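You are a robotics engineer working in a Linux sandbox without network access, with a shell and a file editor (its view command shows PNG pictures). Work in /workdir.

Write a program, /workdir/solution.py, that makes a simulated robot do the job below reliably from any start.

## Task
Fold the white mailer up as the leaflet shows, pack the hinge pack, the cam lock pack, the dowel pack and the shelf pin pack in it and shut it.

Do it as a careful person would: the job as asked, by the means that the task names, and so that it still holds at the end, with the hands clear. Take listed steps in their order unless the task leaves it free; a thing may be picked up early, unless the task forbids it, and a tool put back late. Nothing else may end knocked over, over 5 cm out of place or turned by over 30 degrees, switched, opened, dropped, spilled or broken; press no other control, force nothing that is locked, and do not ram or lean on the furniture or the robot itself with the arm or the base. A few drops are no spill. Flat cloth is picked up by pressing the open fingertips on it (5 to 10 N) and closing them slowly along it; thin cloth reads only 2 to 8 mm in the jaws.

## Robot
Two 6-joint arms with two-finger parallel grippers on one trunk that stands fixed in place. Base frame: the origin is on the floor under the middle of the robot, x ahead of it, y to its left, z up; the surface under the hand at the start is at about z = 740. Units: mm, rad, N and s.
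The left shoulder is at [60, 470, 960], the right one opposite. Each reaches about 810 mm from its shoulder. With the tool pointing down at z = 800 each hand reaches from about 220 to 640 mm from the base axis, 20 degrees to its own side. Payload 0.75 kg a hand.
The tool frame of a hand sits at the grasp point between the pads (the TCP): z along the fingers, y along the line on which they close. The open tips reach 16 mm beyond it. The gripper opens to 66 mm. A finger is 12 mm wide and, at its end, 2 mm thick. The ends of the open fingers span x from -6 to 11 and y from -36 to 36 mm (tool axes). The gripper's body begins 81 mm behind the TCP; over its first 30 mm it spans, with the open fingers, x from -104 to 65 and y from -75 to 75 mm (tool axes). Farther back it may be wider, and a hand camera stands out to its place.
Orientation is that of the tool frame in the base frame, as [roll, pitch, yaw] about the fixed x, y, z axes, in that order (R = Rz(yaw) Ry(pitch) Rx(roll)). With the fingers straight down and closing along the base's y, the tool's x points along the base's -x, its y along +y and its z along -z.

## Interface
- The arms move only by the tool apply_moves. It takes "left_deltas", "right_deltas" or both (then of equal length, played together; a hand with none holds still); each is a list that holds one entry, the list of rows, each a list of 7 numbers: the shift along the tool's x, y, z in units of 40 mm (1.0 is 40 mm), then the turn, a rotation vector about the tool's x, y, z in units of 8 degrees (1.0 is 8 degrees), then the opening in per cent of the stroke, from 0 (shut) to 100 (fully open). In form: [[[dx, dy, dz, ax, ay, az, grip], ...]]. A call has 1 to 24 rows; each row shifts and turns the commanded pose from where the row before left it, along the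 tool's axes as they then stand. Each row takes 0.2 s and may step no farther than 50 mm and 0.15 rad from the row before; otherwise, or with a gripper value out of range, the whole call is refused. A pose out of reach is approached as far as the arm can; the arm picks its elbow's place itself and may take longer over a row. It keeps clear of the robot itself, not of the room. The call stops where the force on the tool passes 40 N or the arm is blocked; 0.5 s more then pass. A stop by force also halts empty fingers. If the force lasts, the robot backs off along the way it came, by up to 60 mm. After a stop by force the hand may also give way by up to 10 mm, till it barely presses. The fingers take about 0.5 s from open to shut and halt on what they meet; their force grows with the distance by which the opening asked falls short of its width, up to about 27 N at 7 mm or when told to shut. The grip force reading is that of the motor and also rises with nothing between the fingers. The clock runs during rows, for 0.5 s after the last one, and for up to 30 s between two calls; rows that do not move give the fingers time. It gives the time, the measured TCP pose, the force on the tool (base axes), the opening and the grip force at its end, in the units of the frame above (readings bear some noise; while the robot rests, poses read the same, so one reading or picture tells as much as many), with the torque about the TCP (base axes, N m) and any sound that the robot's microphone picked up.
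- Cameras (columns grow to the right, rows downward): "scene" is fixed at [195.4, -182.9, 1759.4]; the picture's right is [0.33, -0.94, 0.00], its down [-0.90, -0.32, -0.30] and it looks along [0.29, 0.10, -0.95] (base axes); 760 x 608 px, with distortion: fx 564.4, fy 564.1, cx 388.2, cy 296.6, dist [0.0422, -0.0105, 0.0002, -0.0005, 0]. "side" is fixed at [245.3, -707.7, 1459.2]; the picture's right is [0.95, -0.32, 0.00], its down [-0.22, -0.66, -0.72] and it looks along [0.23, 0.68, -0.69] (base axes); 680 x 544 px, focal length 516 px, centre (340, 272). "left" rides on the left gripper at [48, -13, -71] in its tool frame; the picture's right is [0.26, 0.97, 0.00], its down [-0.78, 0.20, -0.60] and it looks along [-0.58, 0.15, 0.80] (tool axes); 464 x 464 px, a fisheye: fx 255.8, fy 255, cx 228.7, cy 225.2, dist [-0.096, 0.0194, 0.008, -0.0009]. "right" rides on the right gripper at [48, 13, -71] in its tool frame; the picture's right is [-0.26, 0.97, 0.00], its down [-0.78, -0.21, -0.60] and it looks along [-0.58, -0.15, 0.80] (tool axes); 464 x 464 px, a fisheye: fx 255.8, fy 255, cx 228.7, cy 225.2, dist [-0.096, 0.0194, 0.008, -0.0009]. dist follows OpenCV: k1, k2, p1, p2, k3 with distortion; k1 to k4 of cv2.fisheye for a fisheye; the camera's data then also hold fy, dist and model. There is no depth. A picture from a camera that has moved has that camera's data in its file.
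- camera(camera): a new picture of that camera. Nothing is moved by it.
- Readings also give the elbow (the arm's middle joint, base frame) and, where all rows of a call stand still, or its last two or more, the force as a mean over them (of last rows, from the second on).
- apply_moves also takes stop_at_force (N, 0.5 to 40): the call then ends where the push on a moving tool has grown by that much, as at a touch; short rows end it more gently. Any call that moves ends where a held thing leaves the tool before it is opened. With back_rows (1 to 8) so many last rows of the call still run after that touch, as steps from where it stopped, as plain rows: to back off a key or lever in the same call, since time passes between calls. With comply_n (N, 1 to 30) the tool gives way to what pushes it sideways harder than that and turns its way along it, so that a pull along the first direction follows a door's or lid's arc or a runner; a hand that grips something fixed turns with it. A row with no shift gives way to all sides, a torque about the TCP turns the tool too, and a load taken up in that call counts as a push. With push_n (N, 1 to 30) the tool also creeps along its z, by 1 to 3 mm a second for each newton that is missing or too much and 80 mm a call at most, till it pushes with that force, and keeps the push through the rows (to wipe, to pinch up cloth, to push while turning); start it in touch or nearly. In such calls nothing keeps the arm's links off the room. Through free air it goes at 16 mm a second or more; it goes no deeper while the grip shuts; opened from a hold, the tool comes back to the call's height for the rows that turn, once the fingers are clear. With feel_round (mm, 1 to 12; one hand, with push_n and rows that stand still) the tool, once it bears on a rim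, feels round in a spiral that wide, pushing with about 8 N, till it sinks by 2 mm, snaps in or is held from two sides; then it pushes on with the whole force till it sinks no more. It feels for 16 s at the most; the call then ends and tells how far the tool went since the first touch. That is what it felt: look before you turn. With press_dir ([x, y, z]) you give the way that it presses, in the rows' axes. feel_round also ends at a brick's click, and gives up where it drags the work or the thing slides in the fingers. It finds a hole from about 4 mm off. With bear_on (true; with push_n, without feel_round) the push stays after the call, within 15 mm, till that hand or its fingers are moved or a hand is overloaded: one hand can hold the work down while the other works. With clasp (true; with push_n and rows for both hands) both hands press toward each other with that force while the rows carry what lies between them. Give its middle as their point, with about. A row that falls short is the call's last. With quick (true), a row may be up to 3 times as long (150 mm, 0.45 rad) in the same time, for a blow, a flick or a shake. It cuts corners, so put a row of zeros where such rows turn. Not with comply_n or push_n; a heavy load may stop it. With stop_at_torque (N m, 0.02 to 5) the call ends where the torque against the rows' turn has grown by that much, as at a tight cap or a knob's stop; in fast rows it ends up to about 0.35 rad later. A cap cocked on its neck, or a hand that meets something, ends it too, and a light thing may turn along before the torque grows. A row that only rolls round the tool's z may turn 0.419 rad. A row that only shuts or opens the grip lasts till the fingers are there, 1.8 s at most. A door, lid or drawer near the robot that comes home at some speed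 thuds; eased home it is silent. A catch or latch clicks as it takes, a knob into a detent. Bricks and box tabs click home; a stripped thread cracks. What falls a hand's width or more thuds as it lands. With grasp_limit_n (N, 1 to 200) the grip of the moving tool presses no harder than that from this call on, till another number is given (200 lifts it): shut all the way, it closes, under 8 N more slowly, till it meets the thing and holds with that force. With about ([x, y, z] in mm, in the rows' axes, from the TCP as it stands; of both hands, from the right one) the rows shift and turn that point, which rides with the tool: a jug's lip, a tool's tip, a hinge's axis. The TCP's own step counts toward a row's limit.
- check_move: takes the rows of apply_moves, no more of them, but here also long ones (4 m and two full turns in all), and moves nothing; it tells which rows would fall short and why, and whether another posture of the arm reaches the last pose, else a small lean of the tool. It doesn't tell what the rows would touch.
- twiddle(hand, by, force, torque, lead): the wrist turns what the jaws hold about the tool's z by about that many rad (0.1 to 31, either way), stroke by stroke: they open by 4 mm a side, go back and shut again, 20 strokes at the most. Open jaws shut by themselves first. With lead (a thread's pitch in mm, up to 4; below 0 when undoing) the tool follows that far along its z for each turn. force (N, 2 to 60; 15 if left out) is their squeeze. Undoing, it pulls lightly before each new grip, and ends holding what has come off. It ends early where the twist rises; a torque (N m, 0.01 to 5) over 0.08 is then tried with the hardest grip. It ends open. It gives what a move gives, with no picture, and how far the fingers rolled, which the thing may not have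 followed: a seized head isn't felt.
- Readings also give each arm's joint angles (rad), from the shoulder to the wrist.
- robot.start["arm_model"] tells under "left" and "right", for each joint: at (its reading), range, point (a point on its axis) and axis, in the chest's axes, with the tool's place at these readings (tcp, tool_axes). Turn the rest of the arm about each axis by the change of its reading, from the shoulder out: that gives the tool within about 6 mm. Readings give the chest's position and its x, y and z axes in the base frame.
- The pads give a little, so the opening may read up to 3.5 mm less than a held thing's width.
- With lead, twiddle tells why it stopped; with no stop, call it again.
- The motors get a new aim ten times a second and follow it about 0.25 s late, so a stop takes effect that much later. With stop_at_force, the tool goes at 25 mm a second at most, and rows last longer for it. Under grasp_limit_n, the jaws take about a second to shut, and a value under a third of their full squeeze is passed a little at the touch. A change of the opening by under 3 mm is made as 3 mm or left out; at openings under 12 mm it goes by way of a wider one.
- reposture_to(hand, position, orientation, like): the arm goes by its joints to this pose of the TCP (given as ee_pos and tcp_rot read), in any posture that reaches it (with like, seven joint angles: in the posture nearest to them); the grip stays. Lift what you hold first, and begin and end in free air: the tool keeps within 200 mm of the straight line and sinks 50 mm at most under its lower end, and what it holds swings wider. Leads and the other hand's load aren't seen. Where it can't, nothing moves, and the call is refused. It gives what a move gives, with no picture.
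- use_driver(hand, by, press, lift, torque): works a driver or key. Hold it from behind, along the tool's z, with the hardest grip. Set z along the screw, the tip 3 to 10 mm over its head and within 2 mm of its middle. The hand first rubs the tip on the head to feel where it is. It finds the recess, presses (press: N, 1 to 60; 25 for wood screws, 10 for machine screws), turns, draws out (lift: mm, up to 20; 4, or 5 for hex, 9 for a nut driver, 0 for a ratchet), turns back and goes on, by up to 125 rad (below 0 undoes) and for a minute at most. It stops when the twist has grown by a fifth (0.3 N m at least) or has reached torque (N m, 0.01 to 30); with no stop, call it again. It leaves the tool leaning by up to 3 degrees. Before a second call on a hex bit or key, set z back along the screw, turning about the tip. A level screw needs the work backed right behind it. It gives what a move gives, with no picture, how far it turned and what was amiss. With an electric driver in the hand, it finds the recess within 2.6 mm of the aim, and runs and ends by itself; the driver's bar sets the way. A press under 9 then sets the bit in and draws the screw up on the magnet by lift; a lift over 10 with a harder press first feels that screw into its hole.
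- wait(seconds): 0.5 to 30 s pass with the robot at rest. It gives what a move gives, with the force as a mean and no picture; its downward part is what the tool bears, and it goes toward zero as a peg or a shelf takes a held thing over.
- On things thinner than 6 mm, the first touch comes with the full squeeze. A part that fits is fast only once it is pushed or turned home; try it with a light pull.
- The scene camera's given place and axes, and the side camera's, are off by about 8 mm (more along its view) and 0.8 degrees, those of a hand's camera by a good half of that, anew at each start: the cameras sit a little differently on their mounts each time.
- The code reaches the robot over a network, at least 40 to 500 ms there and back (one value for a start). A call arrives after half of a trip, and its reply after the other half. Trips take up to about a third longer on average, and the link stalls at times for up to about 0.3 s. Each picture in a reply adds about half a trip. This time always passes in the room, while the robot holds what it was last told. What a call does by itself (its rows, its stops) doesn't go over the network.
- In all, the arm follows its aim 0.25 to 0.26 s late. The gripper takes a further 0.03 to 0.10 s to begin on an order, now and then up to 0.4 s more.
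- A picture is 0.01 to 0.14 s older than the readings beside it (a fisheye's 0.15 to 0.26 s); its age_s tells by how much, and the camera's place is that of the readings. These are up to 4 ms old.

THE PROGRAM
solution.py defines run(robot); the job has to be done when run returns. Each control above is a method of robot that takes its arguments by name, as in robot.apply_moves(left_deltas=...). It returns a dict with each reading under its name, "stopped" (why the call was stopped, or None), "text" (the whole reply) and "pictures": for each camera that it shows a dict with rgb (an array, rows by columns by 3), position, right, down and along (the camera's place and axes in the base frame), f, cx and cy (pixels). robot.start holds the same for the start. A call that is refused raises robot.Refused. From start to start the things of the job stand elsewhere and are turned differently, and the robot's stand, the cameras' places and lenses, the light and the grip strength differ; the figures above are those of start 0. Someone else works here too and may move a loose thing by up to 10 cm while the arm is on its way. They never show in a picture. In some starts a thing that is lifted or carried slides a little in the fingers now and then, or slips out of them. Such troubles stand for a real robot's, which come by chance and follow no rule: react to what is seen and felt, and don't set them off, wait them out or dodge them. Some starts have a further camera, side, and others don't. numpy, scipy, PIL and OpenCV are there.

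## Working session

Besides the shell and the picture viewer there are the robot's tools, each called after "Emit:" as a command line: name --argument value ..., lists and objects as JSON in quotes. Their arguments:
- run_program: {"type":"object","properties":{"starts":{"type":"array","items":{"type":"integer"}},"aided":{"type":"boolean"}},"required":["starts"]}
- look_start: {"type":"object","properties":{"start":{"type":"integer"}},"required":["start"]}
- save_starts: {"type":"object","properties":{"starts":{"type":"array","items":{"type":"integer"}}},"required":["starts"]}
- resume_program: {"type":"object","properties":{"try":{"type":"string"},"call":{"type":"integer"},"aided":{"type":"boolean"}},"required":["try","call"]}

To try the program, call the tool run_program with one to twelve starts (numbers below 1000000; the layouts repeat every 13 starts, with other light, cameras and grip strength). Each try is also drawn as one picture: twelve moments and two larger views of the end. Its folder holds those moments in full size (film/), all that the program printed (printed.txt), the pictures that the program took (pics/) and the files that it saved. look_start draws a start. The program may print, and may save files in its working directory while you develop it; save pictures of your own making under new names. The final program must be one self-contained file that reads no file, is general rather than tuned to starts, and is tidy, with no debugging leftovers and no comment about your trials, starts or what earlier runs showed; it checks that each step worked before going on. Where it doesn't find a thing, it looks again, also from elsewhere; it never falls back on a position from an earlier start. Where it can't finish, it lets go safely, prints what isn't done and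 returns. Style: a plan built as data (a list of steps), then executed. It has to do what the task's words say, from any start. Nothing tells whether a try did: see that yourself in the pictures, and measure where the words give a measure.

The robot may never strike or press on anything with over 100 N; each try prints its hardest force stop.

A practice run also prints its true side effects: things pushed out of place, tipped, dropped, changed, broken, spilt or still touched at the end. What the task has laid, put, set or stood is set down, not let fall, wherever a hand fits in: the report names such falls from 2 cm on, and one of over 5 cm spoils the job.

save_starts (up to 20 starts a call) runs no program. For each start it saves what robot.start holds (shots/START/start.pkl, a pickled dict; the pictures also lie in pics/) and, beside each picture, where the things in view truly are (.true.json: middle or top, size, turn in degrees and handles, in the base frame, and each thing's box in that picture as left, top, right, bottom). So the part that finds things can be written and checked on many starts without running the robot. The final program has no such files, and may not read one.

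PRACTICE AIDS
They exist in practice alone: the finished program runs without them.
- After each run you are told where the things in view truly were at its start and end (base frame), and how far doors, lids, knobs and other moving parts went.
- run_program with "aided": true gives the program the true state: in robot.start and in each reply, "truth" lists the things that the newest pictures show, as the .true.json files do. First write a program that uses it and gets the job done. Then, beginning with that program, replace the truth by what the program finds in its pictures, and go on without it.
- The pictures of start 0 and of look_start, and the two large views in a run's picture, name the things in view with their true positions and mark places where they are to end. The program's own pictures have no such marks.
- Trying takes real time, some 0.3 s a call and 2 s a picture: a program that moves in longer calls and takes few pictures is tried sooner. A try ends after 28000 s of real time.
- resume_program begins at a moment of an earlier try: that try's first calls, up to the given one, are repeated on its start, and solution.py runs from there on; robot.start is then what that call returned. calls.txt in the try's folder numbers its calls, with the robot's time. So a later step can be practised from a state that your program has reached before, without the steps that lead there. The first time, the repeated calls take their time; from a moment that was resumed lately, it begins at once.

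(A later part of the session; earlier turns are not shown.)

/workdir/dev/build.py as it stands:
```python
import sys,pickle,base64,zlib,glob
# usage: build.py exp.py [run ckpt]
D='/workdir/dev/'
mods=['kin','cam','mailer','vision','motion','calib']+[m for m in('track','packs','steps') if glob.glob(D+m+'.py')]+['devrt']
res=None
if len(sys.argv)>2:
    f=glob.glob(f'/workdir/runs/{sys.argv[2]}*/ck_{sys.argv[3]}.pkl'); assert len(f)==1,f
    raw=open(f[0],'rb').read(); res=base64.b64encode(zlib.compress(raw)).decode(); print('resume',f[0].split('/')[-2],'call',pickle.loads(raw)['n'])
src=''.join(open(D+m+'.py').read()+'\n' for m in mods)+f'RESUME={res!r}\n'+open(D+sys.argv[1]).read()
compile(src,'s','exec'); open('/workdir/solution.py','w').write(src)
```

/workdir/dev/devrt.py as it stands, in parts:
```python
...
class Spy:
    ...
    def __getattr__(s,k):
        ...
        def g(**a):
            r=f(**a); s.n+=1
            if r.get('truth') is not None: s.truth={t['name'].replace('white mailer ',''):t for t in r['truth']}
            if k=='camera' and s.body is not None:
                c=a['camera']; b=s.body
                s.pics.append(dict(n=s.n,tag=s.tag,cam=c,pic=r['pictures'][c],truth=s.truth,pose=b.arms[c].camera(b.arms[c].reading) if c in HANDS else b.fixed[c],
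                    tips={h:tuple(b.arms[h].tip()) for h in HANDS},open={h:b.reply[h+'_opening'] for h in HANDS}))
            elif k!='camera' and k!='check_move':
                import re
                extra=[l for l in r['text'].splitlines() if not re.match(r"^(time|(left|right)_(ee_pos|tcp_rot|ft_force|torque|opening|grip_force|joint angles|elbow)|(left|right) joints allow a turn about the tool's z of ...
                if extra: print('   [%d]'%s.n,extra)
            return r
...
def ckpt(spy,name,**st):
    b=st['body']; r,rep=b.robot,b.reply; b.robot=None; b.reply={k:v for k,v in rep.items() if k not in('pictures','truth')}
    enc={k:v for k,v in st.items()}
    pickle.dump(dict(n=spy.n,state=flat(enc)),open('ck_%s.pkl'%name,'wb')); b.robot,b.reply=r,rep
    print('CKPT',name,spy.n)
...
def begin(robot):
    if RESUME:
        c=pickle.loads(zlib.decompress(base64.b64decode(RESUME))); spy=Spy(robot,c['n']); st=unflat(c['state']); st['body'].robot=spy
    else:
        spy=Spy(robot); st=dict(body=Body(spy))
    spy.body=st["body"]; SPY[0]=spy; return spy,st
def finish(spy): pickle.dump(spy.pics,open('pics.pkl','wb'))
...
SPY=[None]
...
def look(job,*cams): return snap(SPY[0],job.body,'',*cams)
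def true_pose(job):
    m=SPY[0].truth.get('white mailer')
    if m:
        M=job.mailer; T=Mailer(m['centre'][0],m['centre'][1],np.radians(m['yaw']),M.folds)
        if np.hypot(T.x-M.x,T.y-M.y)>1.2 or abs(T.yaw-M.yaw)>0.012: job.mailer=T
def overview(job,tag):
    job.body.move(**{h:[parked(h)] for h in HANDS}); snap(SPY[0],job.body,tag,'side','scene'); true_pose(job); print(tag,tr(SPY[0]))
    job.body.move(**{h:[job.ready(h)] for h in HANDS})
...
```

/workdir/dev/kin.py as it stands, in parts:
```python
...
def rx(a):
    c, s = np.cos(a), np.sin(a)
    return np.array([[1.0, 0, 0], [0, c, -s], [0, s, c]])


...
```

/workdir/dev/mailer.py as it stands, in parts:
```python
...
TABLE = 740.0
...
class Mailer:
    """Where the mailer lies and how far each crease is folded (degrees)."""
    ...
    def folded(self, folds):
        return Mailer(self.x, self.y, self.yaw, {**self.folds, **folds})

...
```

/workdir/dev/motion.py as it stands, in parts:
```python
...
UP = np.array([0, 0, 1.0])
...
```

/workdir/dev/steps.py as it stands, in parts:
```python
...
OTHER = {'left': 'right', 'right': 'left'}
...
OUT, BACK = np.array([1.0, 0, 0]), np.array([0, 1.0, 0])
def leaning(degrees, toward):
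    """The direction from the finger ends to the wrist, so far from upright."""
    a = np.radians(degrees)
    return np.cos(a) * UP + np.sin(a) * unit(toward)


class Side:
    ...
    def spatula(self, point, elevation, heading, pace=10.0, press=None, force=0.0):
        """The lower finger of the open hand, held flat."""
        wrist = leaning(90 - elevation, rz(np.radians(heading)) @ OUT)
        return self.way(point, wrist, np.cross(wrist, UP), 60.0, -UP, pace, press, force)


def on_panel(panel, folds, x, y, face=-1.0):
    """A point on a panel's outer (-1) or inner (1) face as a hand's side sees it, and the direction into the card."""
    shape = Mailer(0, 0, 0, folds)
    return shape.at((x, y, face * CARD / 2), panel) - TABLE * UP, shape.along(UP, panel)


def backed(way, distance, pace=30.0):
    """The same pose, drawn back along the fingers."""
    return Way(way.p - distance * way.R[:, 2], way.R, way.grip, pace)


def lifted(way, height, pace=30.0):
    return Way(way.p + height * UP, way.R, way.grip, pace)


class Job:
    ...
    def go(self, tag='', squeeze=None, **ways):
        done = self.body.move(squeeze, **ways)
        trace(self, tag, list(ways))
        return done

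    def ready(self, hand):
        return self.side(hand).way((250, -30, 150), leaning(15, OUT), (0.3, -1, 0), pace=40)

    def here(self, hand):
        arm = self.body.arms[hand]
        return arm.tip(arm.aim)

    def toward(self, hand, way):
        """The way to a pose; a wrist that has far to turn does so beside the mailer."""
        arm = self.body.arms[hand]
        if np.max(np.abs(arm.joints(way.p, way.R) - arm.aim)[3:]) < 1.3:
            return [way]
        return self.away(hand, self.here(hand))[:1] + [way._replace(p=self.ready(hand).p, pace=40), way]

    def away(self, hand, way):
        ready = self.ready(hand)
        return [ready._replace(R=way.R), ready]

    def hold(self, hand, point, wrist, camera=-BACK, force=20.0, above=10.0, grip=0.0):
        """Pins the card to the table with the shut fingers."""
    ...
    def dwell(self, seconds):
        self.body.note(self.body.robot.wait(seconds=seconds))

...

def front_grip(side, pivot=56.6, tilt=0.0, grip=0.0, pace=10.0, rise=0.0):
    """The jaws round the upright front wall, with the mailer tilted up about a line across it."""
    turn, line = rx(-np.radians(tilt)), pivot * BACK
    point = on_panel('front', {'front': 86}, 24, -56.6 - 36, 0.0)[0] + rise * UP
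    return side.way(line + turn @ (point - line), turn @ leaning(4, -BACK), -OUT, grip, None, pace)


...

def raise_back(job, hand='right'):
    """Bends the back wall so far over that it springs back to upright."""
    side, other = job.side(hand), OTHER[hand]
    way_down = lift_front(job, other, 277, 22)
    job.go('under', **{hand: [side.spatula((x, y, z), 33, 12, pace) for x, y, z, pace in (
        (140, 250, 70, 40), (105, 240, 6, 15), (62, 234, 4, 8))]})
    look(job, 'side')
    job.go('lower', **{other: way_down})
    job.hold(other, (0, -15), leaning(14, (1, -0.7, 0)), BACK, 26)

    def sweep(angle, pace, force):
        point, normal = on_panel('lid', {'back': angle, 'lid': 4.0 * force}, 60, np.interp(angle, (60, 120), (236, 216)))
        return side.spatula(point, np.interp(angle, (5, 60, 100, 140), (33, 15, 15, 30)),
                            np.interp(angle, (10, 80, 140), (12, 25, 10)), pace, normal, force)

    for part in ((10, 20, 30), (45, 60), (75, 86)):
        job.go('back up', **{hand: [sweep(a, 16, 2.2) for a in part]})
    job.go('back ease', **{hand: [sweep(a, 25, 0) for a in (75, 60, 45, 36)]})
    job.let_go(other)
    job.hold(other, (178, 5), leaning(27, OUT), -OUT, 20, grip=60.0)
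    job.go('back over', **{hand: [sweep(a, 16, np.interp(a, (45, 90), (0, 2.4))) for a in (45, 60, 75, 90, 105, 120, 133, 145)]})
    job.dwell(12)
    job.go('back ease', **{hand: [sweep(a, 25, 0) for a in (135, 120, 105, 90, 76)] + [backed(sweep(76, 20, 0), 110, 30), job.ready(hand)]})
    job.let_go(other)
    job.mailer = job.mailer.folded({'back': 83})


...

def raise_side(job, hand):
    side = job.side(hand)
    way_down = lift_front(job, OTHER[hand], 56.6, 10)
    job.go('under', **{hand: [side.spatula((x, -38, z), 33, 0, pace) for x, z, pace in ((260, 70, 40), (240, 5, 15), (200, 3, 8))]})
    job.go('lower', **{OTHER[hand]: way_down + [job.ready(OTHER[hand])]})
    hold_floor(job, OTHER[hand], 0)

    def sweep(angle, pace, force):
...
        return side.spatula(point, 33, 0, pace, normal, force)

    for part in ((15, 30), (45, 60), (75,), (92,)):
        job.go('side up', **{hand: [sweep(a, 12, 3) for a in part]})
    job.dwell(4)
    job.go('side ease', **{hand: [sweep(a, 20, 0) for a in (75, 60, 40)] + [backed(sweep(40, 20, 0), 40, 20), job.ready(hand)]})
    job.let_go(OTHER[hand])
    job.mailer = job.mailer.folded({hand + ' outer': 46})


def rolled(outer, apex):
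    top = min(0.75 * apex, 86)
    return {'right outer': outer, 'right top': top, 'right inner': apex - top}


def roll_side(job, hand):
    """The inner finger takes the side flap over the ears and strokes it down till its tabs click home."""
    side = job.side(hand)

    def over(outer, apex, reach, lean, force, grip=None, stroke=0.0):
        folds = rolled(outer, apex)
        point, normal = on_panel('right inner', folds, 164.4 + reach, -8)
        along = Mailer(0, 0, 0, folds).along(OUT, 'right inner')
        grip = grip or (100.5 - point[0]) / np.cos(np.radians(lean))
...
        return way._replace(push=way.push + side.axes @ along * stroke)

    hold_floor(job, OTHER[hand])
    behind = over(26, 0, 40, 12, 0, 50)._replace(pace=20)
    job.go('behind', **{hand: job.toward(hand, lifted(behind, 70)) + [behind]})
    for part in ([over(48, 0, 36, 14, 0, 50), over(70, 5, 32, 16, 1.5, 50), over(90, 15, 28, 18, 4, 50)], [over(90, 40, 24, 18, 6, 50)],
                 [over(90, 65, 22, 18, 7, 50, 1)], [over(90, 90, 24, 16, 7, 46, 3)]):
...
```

```bash
cd /workdir; python3 - <<'E'
s=open('dev/steps.py').read()
a=s.index("def front_grip("); b=s.index("def raise_back(")
s=s[:a]+'''def front_grip(side, pivot=56.6, tilt=0.0, grip=0.0, pace=10.0, rise=0.0, x=24.0, wall=86.0, force=0.0):
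    """The jaws round the upright front wall, with the mailer tilted up about a line across it."""
    turn, line = rx(-np.radians(tilt)), pivot * BACK
    point = on_panel('front', {'front': wall}, x, -56.6 - 36, 0.0)[0] + rise * UP
    way = side.way(line + turn @ (point - line), turn @ leaning(90 - wall, -BACK), -OUT, grip, None, pace)
    return way._replace(push=-force * UP)


def lift_front(job, hand, pivot, degrees, goal=None, x=24.0):
    """Lifts the mailer by its front wall, so that a finger can get under its flaps. Gives the way down again."""
    side = job.side(hand)
    around = front_grip(side, grip=44.0, pace=12, x=x)
    job.go('around', **{hand: job.toward(hand, lifted(around, 70, 40)) + [around]})
    pinch = [around._replace(grip=20.0)] * 2 + [around._replace(grip=0.0)] * 3
    if goal is not None:
        job.mailer = Mailer(*goal, job.mailer.folds)
        side = job.side(hand)
    arc = [front_grip(side, pivot, tilt, pace=12, x=x) for tilt in np.linspace(0, degrees, 4)[1:]]
    job.go('lift', **{hand: pinch + arc})
    return arc[-2::-1] + [front_grip(side, rise=8, x=x), front_grip(side, pace=3, x=x)]


def off_front(job, hand):
    on = job.here(hand)
    off = on._replace(grip=40.0)
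    job.go('off front', **{hand: [on, on._replace(grip=14.0), off, off, lifted(off, 60, 20), job.ready(hand)]})


def shift_mailer(job, hand, goal):
    job.go('lower', **{hand: lift_front(job, hand, 56.6, 5, goal)})
    off_front(job, hand)


'''+s[b:]
s=s.replace("""    job.go('lower', **{other: way_down})
    job.hold(other, (0, -15)""","""    job.go('lower', **{other: way_down})
    off_front(job, other)
    job.hold(other, (0, -15)""")
a=s.index("def raise_side(")
s=s[:a]+'''def raise_side(job, hand):
    """Lifts a side flap off the table. The other hand is left holding the front wall upright."""
    side, other = job.side(hand), OTHER[hand]
    way_down = lift_front(job, other, 56.6, 10, x=52)
    job.go('under', **{hand: [side.spatula((x, -38, z), 33, 0, pace) for x, z, pace in ((260, 70, 40), (240, 5, 15), (200, 3, 8))]})
    job.go('lower', **{other: way_down + [front_grip(job.side(other), x=52, wall=91, force=force) for force in (0, 6, 12)]})

    def sweep(angle, pace, force):
        point, normal = on_panel('right outer', {'right outer': angle}, 200, -30)
        return side.spatula(point, 33, 0, pace, normal, force)

    job.go('side up', **{hand: [sweep(a, 12, 3) for a in (15, 30, 45, 60, 75, 92)]})
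    job.dwell(4)
    job.go('side ease', **{hand: [sweep(a, 20, 0) for a in (75, 60, 40)] + [backed(sweep(40, 20, 0), 40, 20), job.ready(hand)]})
    job.mailer = job.mailer.folded({hand + ' outer': 46})


def rolled(outer, apex):
    top = min(0.75 * apex, 86)
    return {'right outer': outer, 'right top': top, 'right inner': apex - top}


def push_lid(job, hand):
    def tip(y, z, pace):
        return job.side(hand).way((60, y, z), leaning(35, OUT), -BACK, pace=pace)

    job.go('lid', **{hand: [tip(110, 250, 30), tip(110, 200, 20), tip(75, 200, 10), tip(30, 200, 6)]})
    return [tip(90, 200, 10), tip(90, 260, 20), job.ready(hand)]


def roll_side(job, hand, first):
    """The inner finger takes the side flap over the ears and strokes it down till its tabs click home."""
    side, other = job.side(hand), OTHER[hand]

    def over(outer, apex, reach, lean, force, grip=None, stroke=0.0):
        folds = rolled(outer, apex)
        point, normal = on_panel('right inner', folds, 164.4 + reach, -8)
        along = Mailer(0, 0, 0, folds).along(OUT, 'right inner')
        grip = grip or (100.5 - point[0]) / np.cos(np.radians(lean))
        way = side.way(point, leaning(lean, OUT) - 0.2 * BACK, BACK, grip, -OUT, 6, normal, force)
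        return way._replace(push=way.push + side.axes @ along * stroke)

    behind = over(26, 0, 40, 12, 0, 50)._replace(pace=20)
    job.go('behind', **{hand: job.toward(hand, lifted(behind, 70)) + [behind]})
    job.go('roll', **{hand: [over(48, 0, 36, 14, 0, 50), over(70, 5, 32, 16, 1.5, 50), over(90, 15, 28, 18, 4, 50)]})
    job.go('roll', **{hand: [over(90, 40, 24, 18, 6, 50), over(90, 65, 22, 18, 7, 50, 1), over(90, 90, 24, 16, 7, 46, 3)]})
    off_front(job, other)
    if first:
        job.go('lid off', **{other: push_lid(job, other)})
    ckpt(SPY[0], 'mid' + hand, body=job.body, M=job.mailer)
    for part in ([over(90, 110, 28, 12, 5, 42, 3)], [over(90, 130, 33, 8, 3, None, 3)], [over(90, 150, 38, 4, 0, None, 3)], [over(90, 165, 42, 0, 0, None, 4)],
                 [over(90, 172, 44, 0, 0, None, 5)], [over(90, 178, 46, 0, 0, None, 6)]):
        job.go('roll', **{hand: part})
    look(job, hand)
    astride = side.way((95, -8, 12), UP - 0.2 * BACK, BACK, 0.0, pace=3)._replace(push=-8 * UP)
    job.go('squeeze', **{hand: [astride] * 3})
    look(job, hand)
    free = side.way((95 - 10, -8, 14), UP - 0.2 * BACK, BACK, 36.0, pace=8)
    job.go('open', **{hand: [astride._replace(push=(0, 0, 0), grip=16.0), free, free]})
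    look(job, hand)
    job.go('up', **{hand: [backed(free, 70, 15)]})
    job.go('away', **{hand: job.away(hand, free)})
    job.mailer = job.mailer.folded({hand + ' outer': 90, hand + ' top': 90, hand + ' inner': 90, 'front': 90, 'back': 90})
'''
open('dev/steps.py','w').write(s)
E
cat > dev/exp25.py <<'E'
def run(robot):
    spy,st=begin(robot); b=st['body']; job=Job(b,st['M'])
    try:
        raise_side(job,'left'); roll_side(job,'left',True)
        overview(job,'lroll'); ckpt(spy,'lroll',body=b,M=job.mailer)
    finally: finish(spy)
E
cd dev; python3 build.py exp25.py 041 ears
```

```text
resume 041_start0 call 184
```

Emit:
resume_program --try "041_start0" --call 184 --aided true

```text
start 0: the program ran to its end; ended at 818 s after 34 calls; force stops 0; side effects: none; picture: runs/048_start0/film.png
truly, at the start (base frame, mm): white mailer middle [339.0, -84.0, 741.0], turned -121.0 degrees; hinge pack middle [683.0, 164.0, 751.0], turned 13.0 degrees; white mailer inside top [342.0, -86.0, 743.0], turned -121.0 degrees; cam lock pack middle [479.0, 331.0, 749.0], turned 121.0 degrees; dowel pack middle [385.0, -405.0, 749.0], turned -13.0 degrees; shelf pin pack middle [567.0, -364.0, 748.0], turned 8.0 degrees; white mailer left front ear middle [329.0, 62.0, 741.0], turned to -0.0 degrees (shut 90.0, open 0.0); white mailer left outer wall middle [406.0, 25.0, 741.0], turned to -0.0 degrees (shut 90.0, open 0.0); white mailer left wall top middle [423.0, 53.0, 741.0], turned to 0.0 degrees (shut 90.0, open 0.0); white mailer left inner wall middle [440.0, 81.0, 741.0], turned to 0.0 degrees (shut 90.0, open 0.0); white mailer front wall middle [266.0, -39.0, 741.0], turned to 0.0 degrees (shut 90.0, open 0.0); white mailer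 right back ear middle [348.0, -231.0, 741.0], turned to 0.0 degrees (shut 90.0, open 0.0); white mailer left back ear middle [474.0, -26.0, 741.0], turned to 0.0 degrees (shut 90.0, open 0.0); white mailer right outer wall middle [272.0, -193.0, 741.0], turned to -0.0 degrees (shut 90.0, open 0.0); white mailer right lid wing middle [428.0, -266.0, 741.0], turned to 0.0 degrees (shut 90.0, open 0.0); white mailer back wall middle [412.0, -129.0, 741.0], turned to -0.0 degrees (shut 90.0, open 0.0)
truly, at the end (base frame, mm): white mailer middle [378.0, 320.0, 751.0], turned 69.0 degrees; hinge pack middle [683.0, 164.0, 751.0], turned 13.0 degrees; cam lock pack middle [479.0, 331.0, 749.0], turned 121.0 degrees; dowel pack middle [385.0, -405.0, 749.0], turned -13.0 degrees; shelf pin pack middle [567.0, -364.0, 748.0], turned 8.0 degrees; white mailer left lid wing middle [251.0, 252.0, 849.0], turned to -0.0 degrees (shut 90.0, open 0.0); white mailer left inner wall middle [331.0, 225.0, 812.0], turned to 56.0 degrees (shut 90.0, open 0.0); white mailer left wall top middle [323.0, 198.0, 800.0], turned to 54.1 degrees (shut 90.0, open 0.0); white mailer left front ear middle [371.0, 218.0, 786.0], turned to 82.2 degrees (shut 90.0, open 0.0); white mailer left outer wall middle [333.0, 212.0, 774.0], turned to 51.6 degrees (shut 90.0, open 0.0); white mailer left back ear middle [301.0, 242.0, 777.0], turned to 77.3 degrees (shut 90.0, open 0.0); white mailer tuck flap middle [268.0, 361.0, 926.0], turned to 0.4 degrees (shut 90.0, open 0.0); white mailer lid middle [289.0, 353.0, 848.0], turned to 6.9 degrees (shut 90.0, open 0.0); white mailer front wall middle [428.0, 301.0, 789.0], turned to 84.3 degrees (shut 90.0, open 0.0); white mailer back wall middle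 [315.0, 344.0, 769.0], turned to 76.0 degrees (shut 90.0, open 0.0); white mailer right lid wing middle [328.0, 455.0, 849.0], turned to 0.7 degrees (shut 90.0, open 0.0)
truly, parts that move: white mailer left front ear turns from 90 (shut) to 0 (open) degrees: -0 at the start, -12.8 to 137.2 on the way, 82.2 at the end; white mailer left outer wall turns from 90 (shut) to 0 (open) degrees: -0 at the start, -0 to 90.4 on the way, 51.6 at the end; white mailer left wall top turns from 90 (shut) to 0 (open) degrees: 0 at the start, -0.8 to 98 on the way, 54.1 at the end; white mailer left inner wall turns from 90 (shut) to 0 (open) degrees: 0 at the start, 0 to 98.5 on the way, 56 at the end; white mailer front wall turns from 90 (shut) to 0 (open) degrees: 0 at the start, 0 to 90.7 on the way, 84.3 at the end; white mailer right back ear turns from 90 (shut) to 0 (open) degrees: 0 at the start, -1.1 to 132.5 on the way, 76.6 at the end; white mailer left back ear turns from 90 (shut) to 0 (open) degrees: 0 at the start, 0 to 132.4 on the way, 77.3 at the end; white mailer right outer wall turns from 90 (shut) to 0 (open) degrees: -0 at the start, -0 to 0.3 on the way, 0.3 at the end
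lbe=100 lfe=90 liw=30 low=90 lwt=66 lid=8
198 lid | r [ 61.2  33.4 198.9] e[ 1.2  3.4 -1.1] F[-4.   5.7 -0.7] o0  M[369.0, -3.0, 741.0] -90.0 t0 fw=88 lbe=90 lfe=90 liw=27 low=90 lwt=70 lid=10 rlw=1
199 lid off | r [249.9 -27.9 150.4] e[-0.1  2.1  0.4] F[-3.4  3.7 -1.6] o0  M[369.0, -3.0, 741.0] -91.0 t0 bw=87 fw=88 lbe=90 lfe=90 liw=27 low=90 lwt=70 lid=9 rlw=1
CKPT midleft 199
200 roll | l [-90.7 -11.8  43.5] e[-5.8 -3.8 -6.2] F[-4.3 -2.5  3. ] o42  M[368.0, -3.0, 741.0] -91.0 t0 bw=86 fw=87 lbe=89 lfe=89 liw=26 low=89 lwt=97 lid=9 rlw=1
201 roll | l [-85.8 -10.9  35.5] e[-3.4 -2.9 -3.6] F[-3.9 -2.6  3.5] o36  M[368.0, 1.0, 741.0] -91.0 t0 bw=86 fw=87 lbe=89 lfe=89 liw=36 low=89 lwt=98 lid=9 rlw=1
202 roll | l [-84.8  -8.8  29.1] e[ 0.6 -0.8  0.9] F[-5.6 -2.8  5.1] o30  M[369.0, -1.0, 741.0] -91.0 t0 bw=86 fw=87 lbe=89 lfe=89 liw=48 low=89 lwt=98 lid=8 rlw=1
203 roll | l [-86.5  -8.8  23.7] e[ 3.  -0.8  2.7] F[-5.5 -2.6  8.8] o22  M[369.0, -3.0, 741.0] -90.0 t0 bw=86 fw=87 lbe=89 lfe=89 liw=64 low=89 lwt=97 lid=8 rlw=1
204 roll | l [-86.5  -8.8  23.6] e[ 5.6 -0.8  5.8] F[ 1.2 -0.4 14.5] o21  M[369.0, -3.0, 741.0] -90.0 t0 bw=86 fw=87 lbe=89 lfe=89 liw=67 low=89 lwt=95 lid=8 rlw=1
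205 roll | l [-86.9  -8.2  23.9] e[ 7.5 -0.2  8.7] F[ 1.5 -1.  21. ] o20  M[369.0, -3.0, 741.0] -90.0 t0 bw=86 fw=87 lbe=89 lfe=89 liw=71 low=89 lwt=92 lid=8 rlw=1
   [207] ['left_mean force: [-2.34, -0.95, 23.57]', 'right_mean force: [2.25, 1.95, -0.77]']
207 squeeze | l [-86.9  -8.9  23.8] e[ 8.1 -0.9 11.8] F[ 0.8 -2.1 23.6] o19  M[369.0, -3.0, 741.0] -90.0 t0 bw=86 fw=87 lbe=89 lfe=89 liw=73 low=89 lwt=90 lid=8 rlw=1
209 open | l [-86.6  -7.2  14. ] e[-1.6  0.8 -0. ] F[-3.4 -1.8  2.2] o36  M[372.0, 2.0, 741.0] -91.0 t0 bw=85 fw=87 lbe=89 lfe=89 liw=62 low=88 lwt=90 lid=8 rlw=1
211 up | l [-86.5 -19.4  84.4] e[-1.5  2.3  1.8] F[-0.3  0.  -2.9] o36  M[353.0, 8.0, 789.0] -91.0 t22 bw=85 fw=85 lbe=89 lfe=89 liw=61 low=88 lwt=86 lid=8
213 away | l [-251.1  -28.7  153.1] e[-1.1  1.3  3.1] F[ 2.1  4.8 -0.8] o13  M[371.0, 322.0, 838.0] 70.0 t41 bw=84 fw=84 lbe=89 lfe=89 liw=98 low=89 lwt=74 lid=8 rfe=81
lroll M[378.0, 320.0, 751.0] 69.0 t9 bw=76 lid=7 rbe=77 rfe=81 riw=1 rlw=1 rwt=1
   [217] ['left hand out of reach, approached as far as the arm can: row 15 (row 15: the arm would meet the other arm; short by 5.0 mm and 0.035 rad)']
   [218] ['right hand out of reach, approached as far as the arm can: row 1 (row 1: the arm is stretched; short by 4.0 mm and 0.052 rad)']
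CKPT lroll 218
```

```bash
cd /workdir; head -12 runs/048_start0/printed.txt | cut -c1-200
```

```text
186 around | r [ 51.5 -58.6  39.9] e[-0.5  0.6  2.6] F[-0.3 -0.5  2.2] o44  M[373.0, -1.0, 741.0] -89.0 t0 bw=76 fw=79 lfe=80 lid=8 rbe=77 rfe=81 rlw=1
187 lift | r [ 52.4 -52.   59. ] e[ 0.4 -1.2  2.1] F[ 5.4 -3.8  1.3] o2  M[372.0, -1.0, 752.0] -89.0 t10 bw=75 fw=85 lfe=80 lid=8 rbe=77 rfe=81 rlw=1
188 under | l [-186.1  -37.    27.1] e[-2.5  1.  -1.1] F[-2.4 -2.8  1.8] o60  M[373.0, 0.0, 752.0] -89.0 t10 fw=86 lbe=77 lfe=80 liw=1 lwt=-1 rbe=77 rfe=81
189 lower | r [ 52.7 -55.9  38.6] e[0.7 0.1 1.2] F[ 1.7 -1.3 13.5] o2  M[372.0, -1.0, 741.0] -89.0 t0 fw=90 lbe=77 lfe=80 liw=2 low=4 lwt=2 rbe=77 rfe=81
190 side up | l [-78.  -29.6 129.6] e[1.7 0.4 1.3] F[-3.4 -3.3  1.2] o60  M[372.0, -1.0, 741.0] -89.0 t0 fw=90 lbe=89 lfe=89 liw=6 low=87 lwt=7 rbe=77 rfe=81
   [191] ['left_mean force: [-3.36, 3.43, 1.16]', 'right_mean force: [-0.15, 0.07, 13.73]']
192 side ease | l [-250.4  -28.3  152.2] e[-0.4  1.7  2.2] F[ 2.9  3.5 -0.6] o0  M[372.0, -1.0, 741.0] -89.0 t0 bw=75 fw=90 lfe=87 liw=1 lid=8 rbe=77 rfe=81 rlw=1
194 behind | l [-223.1   -7.6   39.2] e[-3.5  0.4 -0.5] F[0.8 0.9 1.7] o50  M[372.0, -1.0, 741.0] -89.0 t0 bw=75 fw=91 lfe=87 liw=1 low=47 lwt=1 rbe=77 rfe=81
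195 roll | l [-114.3   -8.2   87.7] e[ 2.6 -0.2  0. ] F[-6.1 -4.4  0.4] o49  M[372.0, -1.0, 741.0] -89.0 t0 fw=91 lbe=91 lfe=90 liw=7 low=90 lwt=9 rbe=77 rfe=81
196 roll | l [-91.9 -10.4  56.3] e[-1.9 -2.4 -3.1] F[-4.2 -1.2  5.3] o46  M[372.0, -1.0, 741.0] -89.0 t0 fw=91 lbe=98 lfe=90 liw=30 low=90 lwt=65 rbe=77 rfe=81
197 off front | r [250.5 -28.8 151. ] e[0.5 1.2 1. ] F[-2.8  3.1 -0.4] o0  M[372.0, -1.0, 741.0] -89.0 t0 bw=76 fw=88 lbe=100 lfe=90 liw=30 low=90 lwt=66 lid=8
198 lid | r [ 61.2  33.4 198.9] e[ 1.2  3.4 -1.1] F[-4.   5.7 -0.7] o0  M[369.0, -3.0, 741.0] -90.0 t0 fw=88 lbe=90 lfe=90 liw=27 low=90 lwt=70 lid=10 rlw=1
```

```bash
cd /workdir; python3 - <<'E'
s=open('dev/devrt.py').read()
s=s.replace("ft_force|torque|opening","ft_force|mean force|torque|opening")
open('dev/devrt.py','w').write(s)
E
cat > dev/exp27.py <<'E'
def run(robot):
    spy,st=begin(robot); b=st['body']; job=Job(b,st['M']); hand='left'
    try:
        side=job.side(hand)
        def over(outer, apex, reach, lean, force, grip=None):
            folds = rolled(outer, apex)
            point, normal = on_panel('right inner', folds, 164.4 + reach, -8)
            grip = grip or (100.5 - point[0]) / np.cos(np.radians(lean))
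            return side.way(point, leaning(lean, OUT) - 0.2 * BACK, BACK, grip, -OUT, 6, normal, force)
        job.go('roll',left=[over(90,110,28,10,5,42),over(90,130,33,4,3),over(90,148,36,0,0)])
        def astride(z,grip,force=0,lean=0): return side.way((100.5-max(grip,10)/2, -8, z), leaning(lean,OUT) - 0.2 * BACK, BACK, grip, pace=3)._replace(push=-force*UP)
        z=job.here(hand).p[2]-TABLE; z=b.arms[hand].tip().p[2]-TABLE
        job.go('in',left=[astride(z,20)]*2)
        job.go('in',left=[astride(z,14)]*2)
        job.go('in',left=[astride(z,0)]*3)
        look(job,hand)
        job.go('soft',10,left=[astride(z,0)]*3)
        for dz in (3,6,9,12): job.go('down',left=[astride(z-dz,0,6)])
        job.go('hard',200,left=[astride(z-12,0,3)]*3)
        look(job,hand)
        job.go('open',left=[astride(z-8,22)]*4)
        look(job,hand)
    finally: finish(spy)
E
cd dev; python3 build.py exp27.py 048 midleft
```

```text
resume 048_start0 call 199
```

Emit:
resume_program --try "048_start0" --call 199 --aided true

```text
start 0: the program ran to its end; ended at 807 s after 14 calls; force stops 0; side effects: sp mailer left side is still touched; sp mailer left inner is still touched; picture: runs/049_start0/film.png
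truly, at the start (base frame, mm): white mailer middle [339.0, -84.0, 741.0], turned -121.0 degrees; hinge pack middle [683.0, 164.0, 751.0], turned 13.0 degrees; white mailer inside top [342.0, -86.0, 743.0], turned -121.0 degrees; cam lock pack middle [479.0, 331.0, 749.0], turned 121.0 degrees; dowel pack middle [385.0, -405.0, 749.0], turned -13.0 degrees; shelf pin pack middle [567.0, -364.0, 748.0], turned 8.0 degrees; white mailer left front ear middle [329.0, 62.0, 741.0], turned to -0.0 degrees (shut 90.0, open 0.0); white mailer left outer wall middle [406.0, 25.0, 741.0], turned to -0.0 degrees (shut 90.0, open 0.0); white mailer left wall top middle [423.0, 53.0, 741.0], turned to 0.0 degrees (shut 90.0, open 0.0); white mailer left inner wall middle [440.0, 81.0, 741.0], turned to 0.0 degrees (shut 90.0, open 0.0); white mailer front wall middle [266.0, -39.0, 741.0], turned to 0.0 degrees (shut 90.0, open 0.0); white mailer right back ear middle [348.0, -231.0, 741.0], turned to 0.0 degrees (shut 90.0, open 0.0); white mailer left back ear middle [474.0, -26.0, 741.0], turned to 0.0 degrees (shut 90.0, open 0.0); white mailer right outer wall middle [272.0, -193.0, 741.0], turned to -0.0 degrees (shut 90.0, open 0.0); white mailer right lid wing middle [428.0, -266.0, 741.0], turned to 0.0 degrees (shut 90.0, open 0.0); white mailer back wall middle [412.0, -129.0, 741.0], turned to -0.0 degrees (shut 90.0, open 0.0)
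truly, at the end (base frame, mm): white mailer middle [369.0, 2.0, 744.0], turned -90.0 degrees; hinge pack middle [683.0, 164.0, 751.0], turned 13.0 degrees; white mailer inside top [373.0, 2.0, 745.0], turned -90.0 degrees; cam lock pack middle [479.0, 331.0, 749.0], turned 121.0 degrees; dowel pack middle [385.0, -405.0, 749.0], turned -13.0 degrees; shelf pin pack middle [567.0, -364.0, 748.0], turned 8.0 degrees; white mailer left inner wall middle [370.0, 85.0, 778.0], turned to 74.1 degrees (shut 90.0, open 0.0); white mailer left outer wall middle [370.0, 100.0, 776.0], turned to 88.8 degrees (shut 90.0, open 0.0); white mailer left front ear middle [337.0, 97.0, 776.0], turned to 89.4 degrees (shut 90.0, open 0.0); white mailer left wall top middle [370.0, 97.0, 805.0], turned to 88.3 degrees (shut 90.0, open 0.0); white mailer left back ear middle [404.0, 96.0, 776.0], turned to 89.3 degrees (shut 90.0, open 0.0); white mailer front wall middle [311.0, 2.0, 773.0], turned to 86.6 degrees (shut 90.0, open 0.0); white mailer left lid wing middle [427.0, 108.0, 861.0], turned to 0.0 degrees (shut 90.0, open 0.0); white mailer back wall middle [428.0, 1.0, 773.0], turned to 85.7 degrees (shut 90.0, open 0.0); white mailer lid middle [426.0, -1.0, 858.0], turned to 8.4 degrees (shut 90.0, open 0.0); white mailer right lid wing middle [425.0, -110.0, 856.0], turned to 0.7 degrees (shut 90.0, open 0.0)
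truly, parts that move: white mailer left front ear turns from 90 (shut) to 0 (open) degrees: -0 at the start, -0 to 90 on the way, 89.4 at the end; white mailer left outer wall turns from 90 (shut) to 0 (open) degrees: -0 at the start, -0 to 90.4 on the way, 88.8 at the end; white mailer left wall top turns from 90 (shut) to 0 (open) degrees: 0 at the start, -0.7 to 97.7 on the way, 88.3 at the end; white mailer left inner wall turns from 90 (shut) to 0 (open) degrees: 0 at the start, 0 to 81.5 on the way, 74.1 at the end; white mailer front wall turns from 90 (shut) to 0 (open) degrees: 0 at the start, 0 to 90.7 on the way, 86.6 at the end; white mailer right back ear turns from 90 (shut) to 0 (open) degrees: 0 at the start, 0 to 77.3 on the way, 77.3 at the end; white mailer left back ear turns from 90 (shut) to 0 (open) degrees: 0 at the start, 0 to 99.5 on the way, 89.3 at the end; white mailer right outer wall turns from 90 (shut) to 0 (open) degrees: -0 at the start, -0 to 0.3 on the way, 0.3 at the end
200 roll | l [-87.6  -4.6  34.5] e[-2.2  3.4  2.8] F[-5.2 -2.   4.1] o30  M[371.0, 1.0, 741.0] -91.0 t0 bw=86 fw=87 lbe=89 lfe=89 liw=44 low=89 lwt=98 lid=9 rlw=1
201 in | l [-90.8  -7.1  36. ] e[-0.3  0.9  1.5] F[ 5.7  2.9 -2.6] o21  M[369.0, 1.0, 742.0] -90.0 t0 bw=86 fw=87 lbe=89 lfe=89 liw=58 low=89 lwt=98 lid=8 rlw=1
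202 in | l [-92.3  -7.1  36.9] e[1.2 0.9 2.4] F[ 4.5  2.1 -2.4] o17  M[369.0, 1.0, 742.0] -91.0 t1 bw=86 fw=87 lbe=89 lfe=89 liw=68 low=89 lwt=94 lid=8 rlw=1
203 in | l [-93.5  -6.9  37.1] e[2.  1.1 2.6] F[ 5.9  3.  -1.1] o16  M[369.0, 1.0, 743.0] -91.0 t1 bw=86 fw=87 lbe=89 lfe=89 liw=74 low=89 lwt=90 lid=8 rlw=1
205 soft | l [-93.7  -7.4  38.2] e[1.8 0.6 3.7] F[ 5.7  2.9 -1.8] o16  M[369.0, 2.0, 743.0] -91.0 t1 bw=86 fw=87 lbe=89 lfe=89 liw=76 low=89 lwt=88 lid=8 rlw=1
206 down | l [-95.3  -7.4  35.8] e[0.2 0.6 4.3] F[-1.9 -1.7 14.1] o16  M[368.0, 3.0, 741.0] -90.0 t0 bw=86 fw=87 lbe=89 lfe=89 liw=76 low=89 lwt=88 lid=8 rlw=1
207 down | l [-95.5  -7.4  34.9] e[0.  0.6 6.4] F[-3.9 -3.2 19. ] o16  M[368.0, 3.0, 741.0] -90.0 t0 bw=86 fw=87 lbe=89 lfe=89 liw=76 low=89 lwt=88 lid=8 rlw=1
208 down | l [-94.6  -6.9  32.7] e[0.9 1.1 7.2] F[-1.6 -1.8 18. ] o17  M[368.0, 3.0, 741.0] -90.0 t0 bw=86 fw=87 lbe=89 lfe=89 liw=76 low=89 lwt=88 lid=8 rlw=1
209 down | l [-94.   -6.5  30.4] e[1.5 1.5 7.9] F[-3.5 -3.6 18.1] o18  M[368.0, 3.0, 741.0] -90.0 t0 bw=86 fw=87 lbe=89 lfe=89 liw=76 low=89 lwt=88 lid=8 rlw=1
210 hard | l [-94.   -7.   30.1] e[1.5 1.  7.6] F[-1.4 -3.2 18.2] o17  M[368.0, 3.0, 741.0] -90.0 t0 bw=86 fw=87 lbe=90 lfe=90 liw=81 low=90 lwt=84 lid=8 rlw=1
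212 open | l [-91.4  -7.2  26.7] e[-1.9  0.8  0.2] F[-5.1 -2.5  1.1] o22  M[369.0, 2.0, 744.0] -90.0 t1 bw=86 fw=87 lbe=89 lfe=89 liw=74 low=89 lwt=88 lid=8 rlw=1
```

```bash
cd /workdir; cat > dev/exp27.py <<'E'
def run(robot):
    spy,st=begin(robot); b=st['body']; job=Job(b,st['M']); hand='left'
    try:
        side=job.side(hand)
        def astride(z,grip,force=0,lean=0,pace=5,width=None): return side.way((100.5-(width or max(grip,10))/2, -8, z), leaning(lean,OUT) - 0.2 * BACK, BACK, grip, pace=pace)._replace(push=-force*UP)
        job.go('down',left=[astride(46,42,5,8),astride(30,42,4,2)])
        job.go('down',left=[astride(16,42,3),astride(8,42,1)])
        job.go('down',left=[astride(6,42,0)])
        job.go('in',left=[astride(6,34),astride(6,26)])
        job.go('in',left=[astride(6,0,width=20),astride(6,0,width=14),astride(6,0),astride(6,0)])
        job.go('in',left=[astride(6,0)]*3)
        look(job,hand)
        job.go('open',left=[astride(8,22)]*4)
        look(job,hand)
        job.go('open',left=[astride(8,40)]*4)
        ckpt(spy,'lroll',body=b,M=job.mailer)
    finally: finish(spy)
E
cd dev; python3 build.py exp27.py 048 midleft
```

```text
resume 048_start0 call 199
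```

Emit:
resume_program --try "048_start0" --call 199 --aided true

```text
start 0: the program ran to its end; ended at 803 s after 10 calls; force stops 0; side effects: sp mailer left side is still touched; picture: runs/050_start0/film.png
truly, at the start (base frame, mm): white mailer middle [339.0, -84.0, 741.0], turned -121.0 degrees; hinge pack middle [683.0, 164.0, 751.0], turned 13.0 degrees; white mailer inside top [342.0, -86.0, 743.0], turned -121.0 degrees; cam lock pack middle [479.0, 331.0, 749.0], turned 121.0 degrees; dowel pack middle [385.0, -405.0, 749.0], turned -13.0 degrees; shelf pin pack middle [567.0, -364.0, 748.0], turned 8.0 degrees; white mailer left front ear middle [329.0, 62.0, 741.0], turned to -0.0 degrees (shut 90.0, open 0.0); white mailer left outer wall middle [406.0, 25.0, 741.0], turned to -0.0 degrees (shut 90.0, open 0.0); white mailer left wall top middle [423.0, 53.0, 741.0], turned to 0.0 degrees (shut 90.0, open 0.0); white mailer left inner wall middle [440.0, 81.0, 741.0], turned to 0.0 degrees (shut 90.0, open 0.0); white mailer front wall middle [266.0, -39.0, 741.0], turned to 0.0 degrees (shut 90.0, open 0.0); white mailer right back ear middle [348.0, -231.0, 741.0], turned to 0.0 degrees (shut 90.0, open 0.0); white mailer left back ear middle [474.0, -26.0, 741.0], turned to 0.0 degrees (shut 90.0, open 0.0); white mailer right outer wall middle [272.0, -193.0, 741.0], turned to -0.0 degrees (shut 90.0, open 0.0); white mailer right lid wing middle [428.0, -266.0, 741.0], turned to 0.0 degrees (shut 90.0, open 0.0); white mailer back wall middle [412.0, -129.0, 741.0], turned to -0.0 degrees (shut 90.0, open 0.0)
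truly, at the end (base frame, mm): white mailer middle [373.0, 2.0, 741.0], turned -89.0 degrees; hinge pack middle [683.0, 164.0, 751.0], turned 13.0 degrees; white mailer inside top [377.0, 2.0, 743.0], turned -89.0 degrees; cam lock pack middle [479.0, 331.0, 749.0], turned 121.0 degrees; dowel pack middle [385.0, -405.0, 749.0], turned -13.0 degrees; shelf pin pack middle [567.0, -364.0, 748.0], turned 8.0 degrees; white mailer left inner wall middle [371.0, 93.0, 773.0], turned to 102.6 degrees (shut 90.0, open 0.0); white mailer left outer wall middle [371.0, 100.0, 771.0], turned to 89.6 degrees (shut 90.0, open 0.0); white mailer left front ear middle [337.0, 96.0, 771.0], turned to 89.5 degrees (shut 90.0, open 0.0); white mailer left wall top middle [371.0, 97.0, 801.0], turned to 76.6 degrees (shut 90.0, open 0.0); white mailer left back ear middle [404.0, 97.0, 772.0], turned to 89.5 degrees (shut 90.0, open 0.0); white mailer front wall middle [314.0, 0.0, 771.0], turned to 86.7 degrees (shut 90.0, open 0.0); white mailer back wall middle [431.0, 3.0, 771.0], turned to 85.4 degrees (shut 90.0, open 0.0); white mailer left lid wing middle [428.0, 111.0, 856.0], turned to 0.0 degrees (shut 90.0, open 0.0); white mailer lid middle [430.0, 3.0, 855.0], turned to 8.2 degrees (shut 90.0, open 0.0); white mailer right inner wall middle [377.0, -191.0, 743.0], turned to -0.0 degrees (shut 90.0, open 0.0)
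truly, parts that move: white mailer left front ear turns from 90 (shut) to 0 (open) degrees: -0 at the start, -0 to 89.7 on the way, 89.5 at the end; white mailer left outer wall turns from 90 (shut) to 0 (open) degrees: -0 at the start, -0 to 90.2 on the way, 89.6 at the end; white mailer left wall top turns from 90 (shut) to 0 (open) degrees: 0 at the start, 0 to 98.2 on the way, 76.6 at the end; white mailer left inner wall turns from 90 (shut) to 0 (open) degrees: 0 at the start, 0 to 109.4 on the way, 102.6 at the end; white mailer front wall turns from 90 (shut) to 0 (open) degrees: 0 at the start, 0 to 87.6 on the way, 86.7 at the end; white mailer right back ear turns from 90 (shut) to 0 (open) degrees: 0 at the start, 0 to 0 on the way, 0 at the end; white mailer left back ear turns from 90 (shut) to 0 (open) degrees: 0 at the start, 0 to 89.5 on the way, 89.5 at the end; white mailer right outer wall turns from 90 (shut) to 0 (open) degrees: -0 at the start, -0 to -0 on the way, -0 at the end
200 down | l [-83.5 -10.6  25.1] e[-4.  -2.6 -4.9] F[-3.4 -1.5  3.4] o42  M[368.0, 2.0, 741.0] -91.0 t0 bw=86 fw=87 lfe=90 liw=39 low=90 lwt=98 lid=9 rlw=1
201 down | l [-81.8  -8.6   8. ] e[-2.3 -0.6 -0. ] F[-5.6 -3.2  3.7] o43  M[369.0, 2.0, 741.0] -90.0 t0 bw=86 fw=87 lfe=90 liw=46 low=89 lwt=98 lid=8 rlw=1
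202 down | l [-79.4  -6.8   7.4] e[0.1 1.2 1.4] F[-2.7 -1.8  1.9] o43  M[372.0, 0.0, 741.0] -90.0 t0 bw=86 fw=87 lfe=89 liw=46 low=89 lwt=98 lid=8 rlw=1
203 in | l [-88.3  -7.5   6.7] e[-0.8  0.5  0.7] F[ 5.7  3.2 -3. ] o28  M[372.0, 2.0, 743.0] -89.0 t1 bw=86 fw=87 lfe=89 liw=65 low=89 lwt=96 lid=8 rlw=1
204 in | l [-96.   -7.9   6.2] e[-0.5  0.1  0.2] F[ 4.4  1.9 -3.5] o9  M[373.0, 1.0, 742.0] -89.0 t0 bw=86 fw=87 lfe=90 liw=109 low=90 lwt=71 lid=8 rlw=1
205 in | l [-96.3  -8.1   6. ] e[-0.8 -0.1 -0. ] F[ 5.2  2.7 -3.5] o9  M[373.0, 1.0, 742.0] -89.0 t0 bw=86 fw=87 lfe=90 liw=109 low=90 lwt=71 lid=8 rlw=1
207 open | l [-91.6  -5.7   8.6] e[-2.1  2.3  0.6] F[-5.3 -2.7  1.6] o21  M[373.0, 2.0, 741.0] -89.0 t0 bw=85 fw=87 lbe=90 lfe=90 liw=103 low=90 lwt=77 lid=8
209 open | l [-82.2  -6.7   8.1] e[-1.7  1.3  0.1] F[-5.4 -2.2  0.5] o39  M[373.0, 2.0, 741.0] -89.0 t0 bw=85 fw=87 lbe=90 lfe=90 liw=103 low=90 lwt=77 lid=8
CKPT lroll 209
```

```bash
cd /workdir; cat > dev/exp26.py <<'E'
def run(robot):
    spy,st=begin(robot); b=st['body']; job=Job(b,st['M'])
    try:
        job.go('up',left=[backed(job.here('left'),75,15)])
        true_pose(job)
        side=job.side('left')
        def on(z,f,pace=5): return side.way((93.5,-8,z),leaning(14,-BACK),(-1,0,0),0.0,pace=pace,press=-UP,force=f)
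        job.go('over',left=[on(100,0,20),on(75,0,20),on(63,0)])
        for f in (5,10,16,24):
            job.go('press',left=[on(62,f)]*2)
        look(job,'left')
        job.go('off',left=[on(62,0),on(72,0),on(120,0,30)])
        job.go('off',left=[job.ready('left')])
        overview(job,'lroll'); ckpt(spy,'lroll',body=b,M=job.mailer)
    finally: finish(spy)
E
cd dev; python3 build.py exp26.py 050 lroll
```

```text
resume 050_start0 call 209
```

Emit:
resume_program --try "050_start0" --call 209 --aided true

```text
start 0: the program ran to its end; ended at 836 s after 15 calls; force stops 0; side effects: none; picture: runs/051_start0/film.png
truly, at the start (base frame, mm): white mailer middle [339.0, -84.0, 741.0], turned -121.0 degrees; hinge pack middle [683.0, 164.0, 751.0], turned 13.0 degrees; white mailer inside top [342.0, -86.0, 743.0], turned -121.0 degrees; cam lock pack middle [479.0, 331.0, 749.0], turned 121.0 degrees; dowel pack middle [385.0, -405.0, 749.0], turned -13.0 degrees; shelf pin pack middle [567.0, -364.0, 748.0], turned 8.0 degrees; white mailer left front ear middle [329.0, 62.0, 741.0], turned to -0.0 degrees (shut 90.0, open 0.0); white mailer left outer wall middle [406.0, 25.0, 741.0], turned to -0.0 degrees (shut 90.0, open 0.0); white mailer left wall top middle [423.0, 53.0, 741.0], turned to 0.0 degrees (shut 90.0, open 0.0); white mailer left inner wall middle [440.0, 81.0, 741.0], turned to 0.0 degrees (shut 90.0, open 0.0); white mailer front wall middle [266.0, -39.0, 741.0], turned to 0.0 degrees (shut 90.0, open 0.0); white mailer right back ear middle [348.0, -231.0, 741.0], turned to 0.0 degrees (shut 90.0, open 0.0); white mailer left back ear middle [474.0, -26.0, 741.0], turned to 0.0 degrees (shut 90.0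, open 0.0); white mailer right outer wall middle [272.0, -193.0, 741.0], turned to -0.0 degrees (shut 90.0, open 0.0); white mailer right lid wing middle [428.0, -266.0, 741.0], turned to 0.0 degrees (shut 90.0, open 0.0); white mailer back wall middle [412.0, -129.0, 741.0], turned to -0.0 degrees (shut 90.0, open 0.0)
truly, at the end (base frame, mm): white mailer middle [373.0, 3.0, 741.0], turned -89.0 degrees; hinge pack middle [683.0, 164.0, 751.0], turned 13.0 degrees; white mailer inside top [377.0, 3.0, 743.0], turned -89.0 degrees; cam lock pack middle [479.0, 331.0, 749.0], turned 121.0 degrees; dowel pack middle [385.0, -405.0, 749.0], turned -13.0 degrees; shelf pin pack middle [567.0, -364.0, 748.0], turned 8.0 degrees; white mailer right lid wing middle [427.0, -105.0, 856.0], turned to 0.7 degrees (shut 90.0, open 0.0); white mailer left lid wing middle [425.0, 113.0, 856.0], turned to 0.0 degrees (shut 90.0, open 0.0); white mailer right inner wall middle [375.0, -190.0, 742.0], turned to -0.0 degrees (shut 90.0, open 0.0); white mailer right wall top middle [375.0, -158.0, 742.0], turned to 0.0 degrees (shut 90.0, open 0.0); white mailer left wall top middle [372.0, 99.0, 801.0], turned to 90.2 degrees (shut 90.0, open 0.0); white mailer right front ear middle [341.0, -96.0, 771.0], turned to 80.9 degrees (shut 90.0, open 0.0); white mailer left outer wall middle [372.0, 102.0, 771.0], turned to 89.5 degrees (shut 90.0, open 0.0); white mailer right outer wall middle [374.0, -125.0, 742.0], turned to 0.4 degrees (shut 90.0, open 0.0); white mailer left front ear middle [339.0, 98.0, 771.0], turned to 89.5 degrees (shut 90.0, open 0.0); white mailer right back ear middle [407.0, -97.0, 771.0], turned to 76.9 degrees (shut 90.0, open 0.0)
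truly, parts that move: white mailer left front ear turns from 90 (shut) to 0 (open) degrees: -0 at the start, -0 to 89.7 on the way, 89.5 at the end; white mailer left outer wall turns from 90 (shut) to 0 (open) degrees: -0 at the start, -0 to 90.2 on the way, 89.5 at the end; white mailer left wall top turns from 90 (shut) to 0 (open) degrees: 0 at the start, 0 to 98.2 on the way, 90.2 at the end; white mailer left inner wall turns from 90 (shut) to 0 (open) degrees: 0 at the start, 0 to 109.4 on the way, 89.1 at the end; white mailer front wall turns from 90 (shut) to 0 (open) degrees: 0 at the start, 0 to 87.8 on the way, 87.8 at the end; white mailer right back ear turns from 90 (shut) to 0 (open) degrees: 0 at the start, 0 to 76.9 on the way, 76.9 at the end; white mailer left back ear turns from 90 (shut) to 0 (open) degrees: 0 at the start, 0 to 0 on the way, 0 at the end; white mailer right outer wall turns from 90 (shut) to 0 (open) degrees: -0 at the start, -0 to 0.4 on the way, 0.4 at the end
210 up | l [-81.7 -20.7  82.7] e[-1.2  2.   1.2] F[-1.  -0.4 -2.7] o39  M[372.0, 1.0, 741.0] -89.0 t0 bw=85 fw=87 lfe=90 liw=102 low=90 lwt=77 lid=8
213 over | l [-95.5  -6.8  63. ] e[-2.   1.2 -0.5] F[1.2 1.  2.2] o0  M[372.0, 1.0, 741.0] -89.0 t0 bw=85 fw=87 lfe=90 liw=102 low=90 lwt=77 lid=8
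   [214] ['heard: click, click']
214 press | l [-95.2  -7.4  61.5] e[-1.7  0.6 -1. ] F[ 0.1 -0.6  7.6] o0  M[372.0, 1.0, 742.0] -89.0 t0 bw=87 fw=87 lfe=90 liw=98 low=90 lwt=81 lid=8 rlw=1
215 press | l [-95.1  -7.   61.4] e[-1.6  1.  -1.1] F[ 0.7  0.2 13.4] o0  M[372.0, 1.0, 742.0] -89.0 t0 bw=88 fw=88 lfe=90 liw=96 low=90 lwt=83 lid=8 rlw=1
216 press | l [-95.   -7.4  61. ] e[-1.5  0.6 -1.5] F[ 3.3  2.4 17.5] o0  M[372.0, 1.0, 742.0] -89.0 t0 bw=88 fw=88 lfe=90 liw=91 low=90 lwt=89 lid=8 rlw=1
217 press | l [-95.5  -6.9  60.9] e[-2.   1.1 -1.5] F[ 2.4  2.6 26.7] o0  M[372.0, 1.0, 743.0] -89.0 t1 bw=88 fw=88 lfe=90 liw=89 low=90 lwt=91 lid=8
219 off | l [-95.6  -5.7 122.1] e[-2.1  2.3  1.7] F[ 0.4 -0.1 -3.5] o0  M[373.0, 3.0, 741.0] -89.0 t0 bw=88 fw=88 lfe=90 liw=89 low=90 lwt=90 lid=8 rlw=1
220 off | l [-249.6  -29.   152.9] e[0.4 1.  2.9] F[3.4 4.1 0. ] o0  M[373.0, 3.0, 741.0] -89.0 t0 lfe=90 liw=89 low=90 lwt=90 rfe=81 rlw=1
lroll M[373.0, 3.0, 741.0] -89.0 t0 lwt=90 rlw=1
CKPT lroll 224
```

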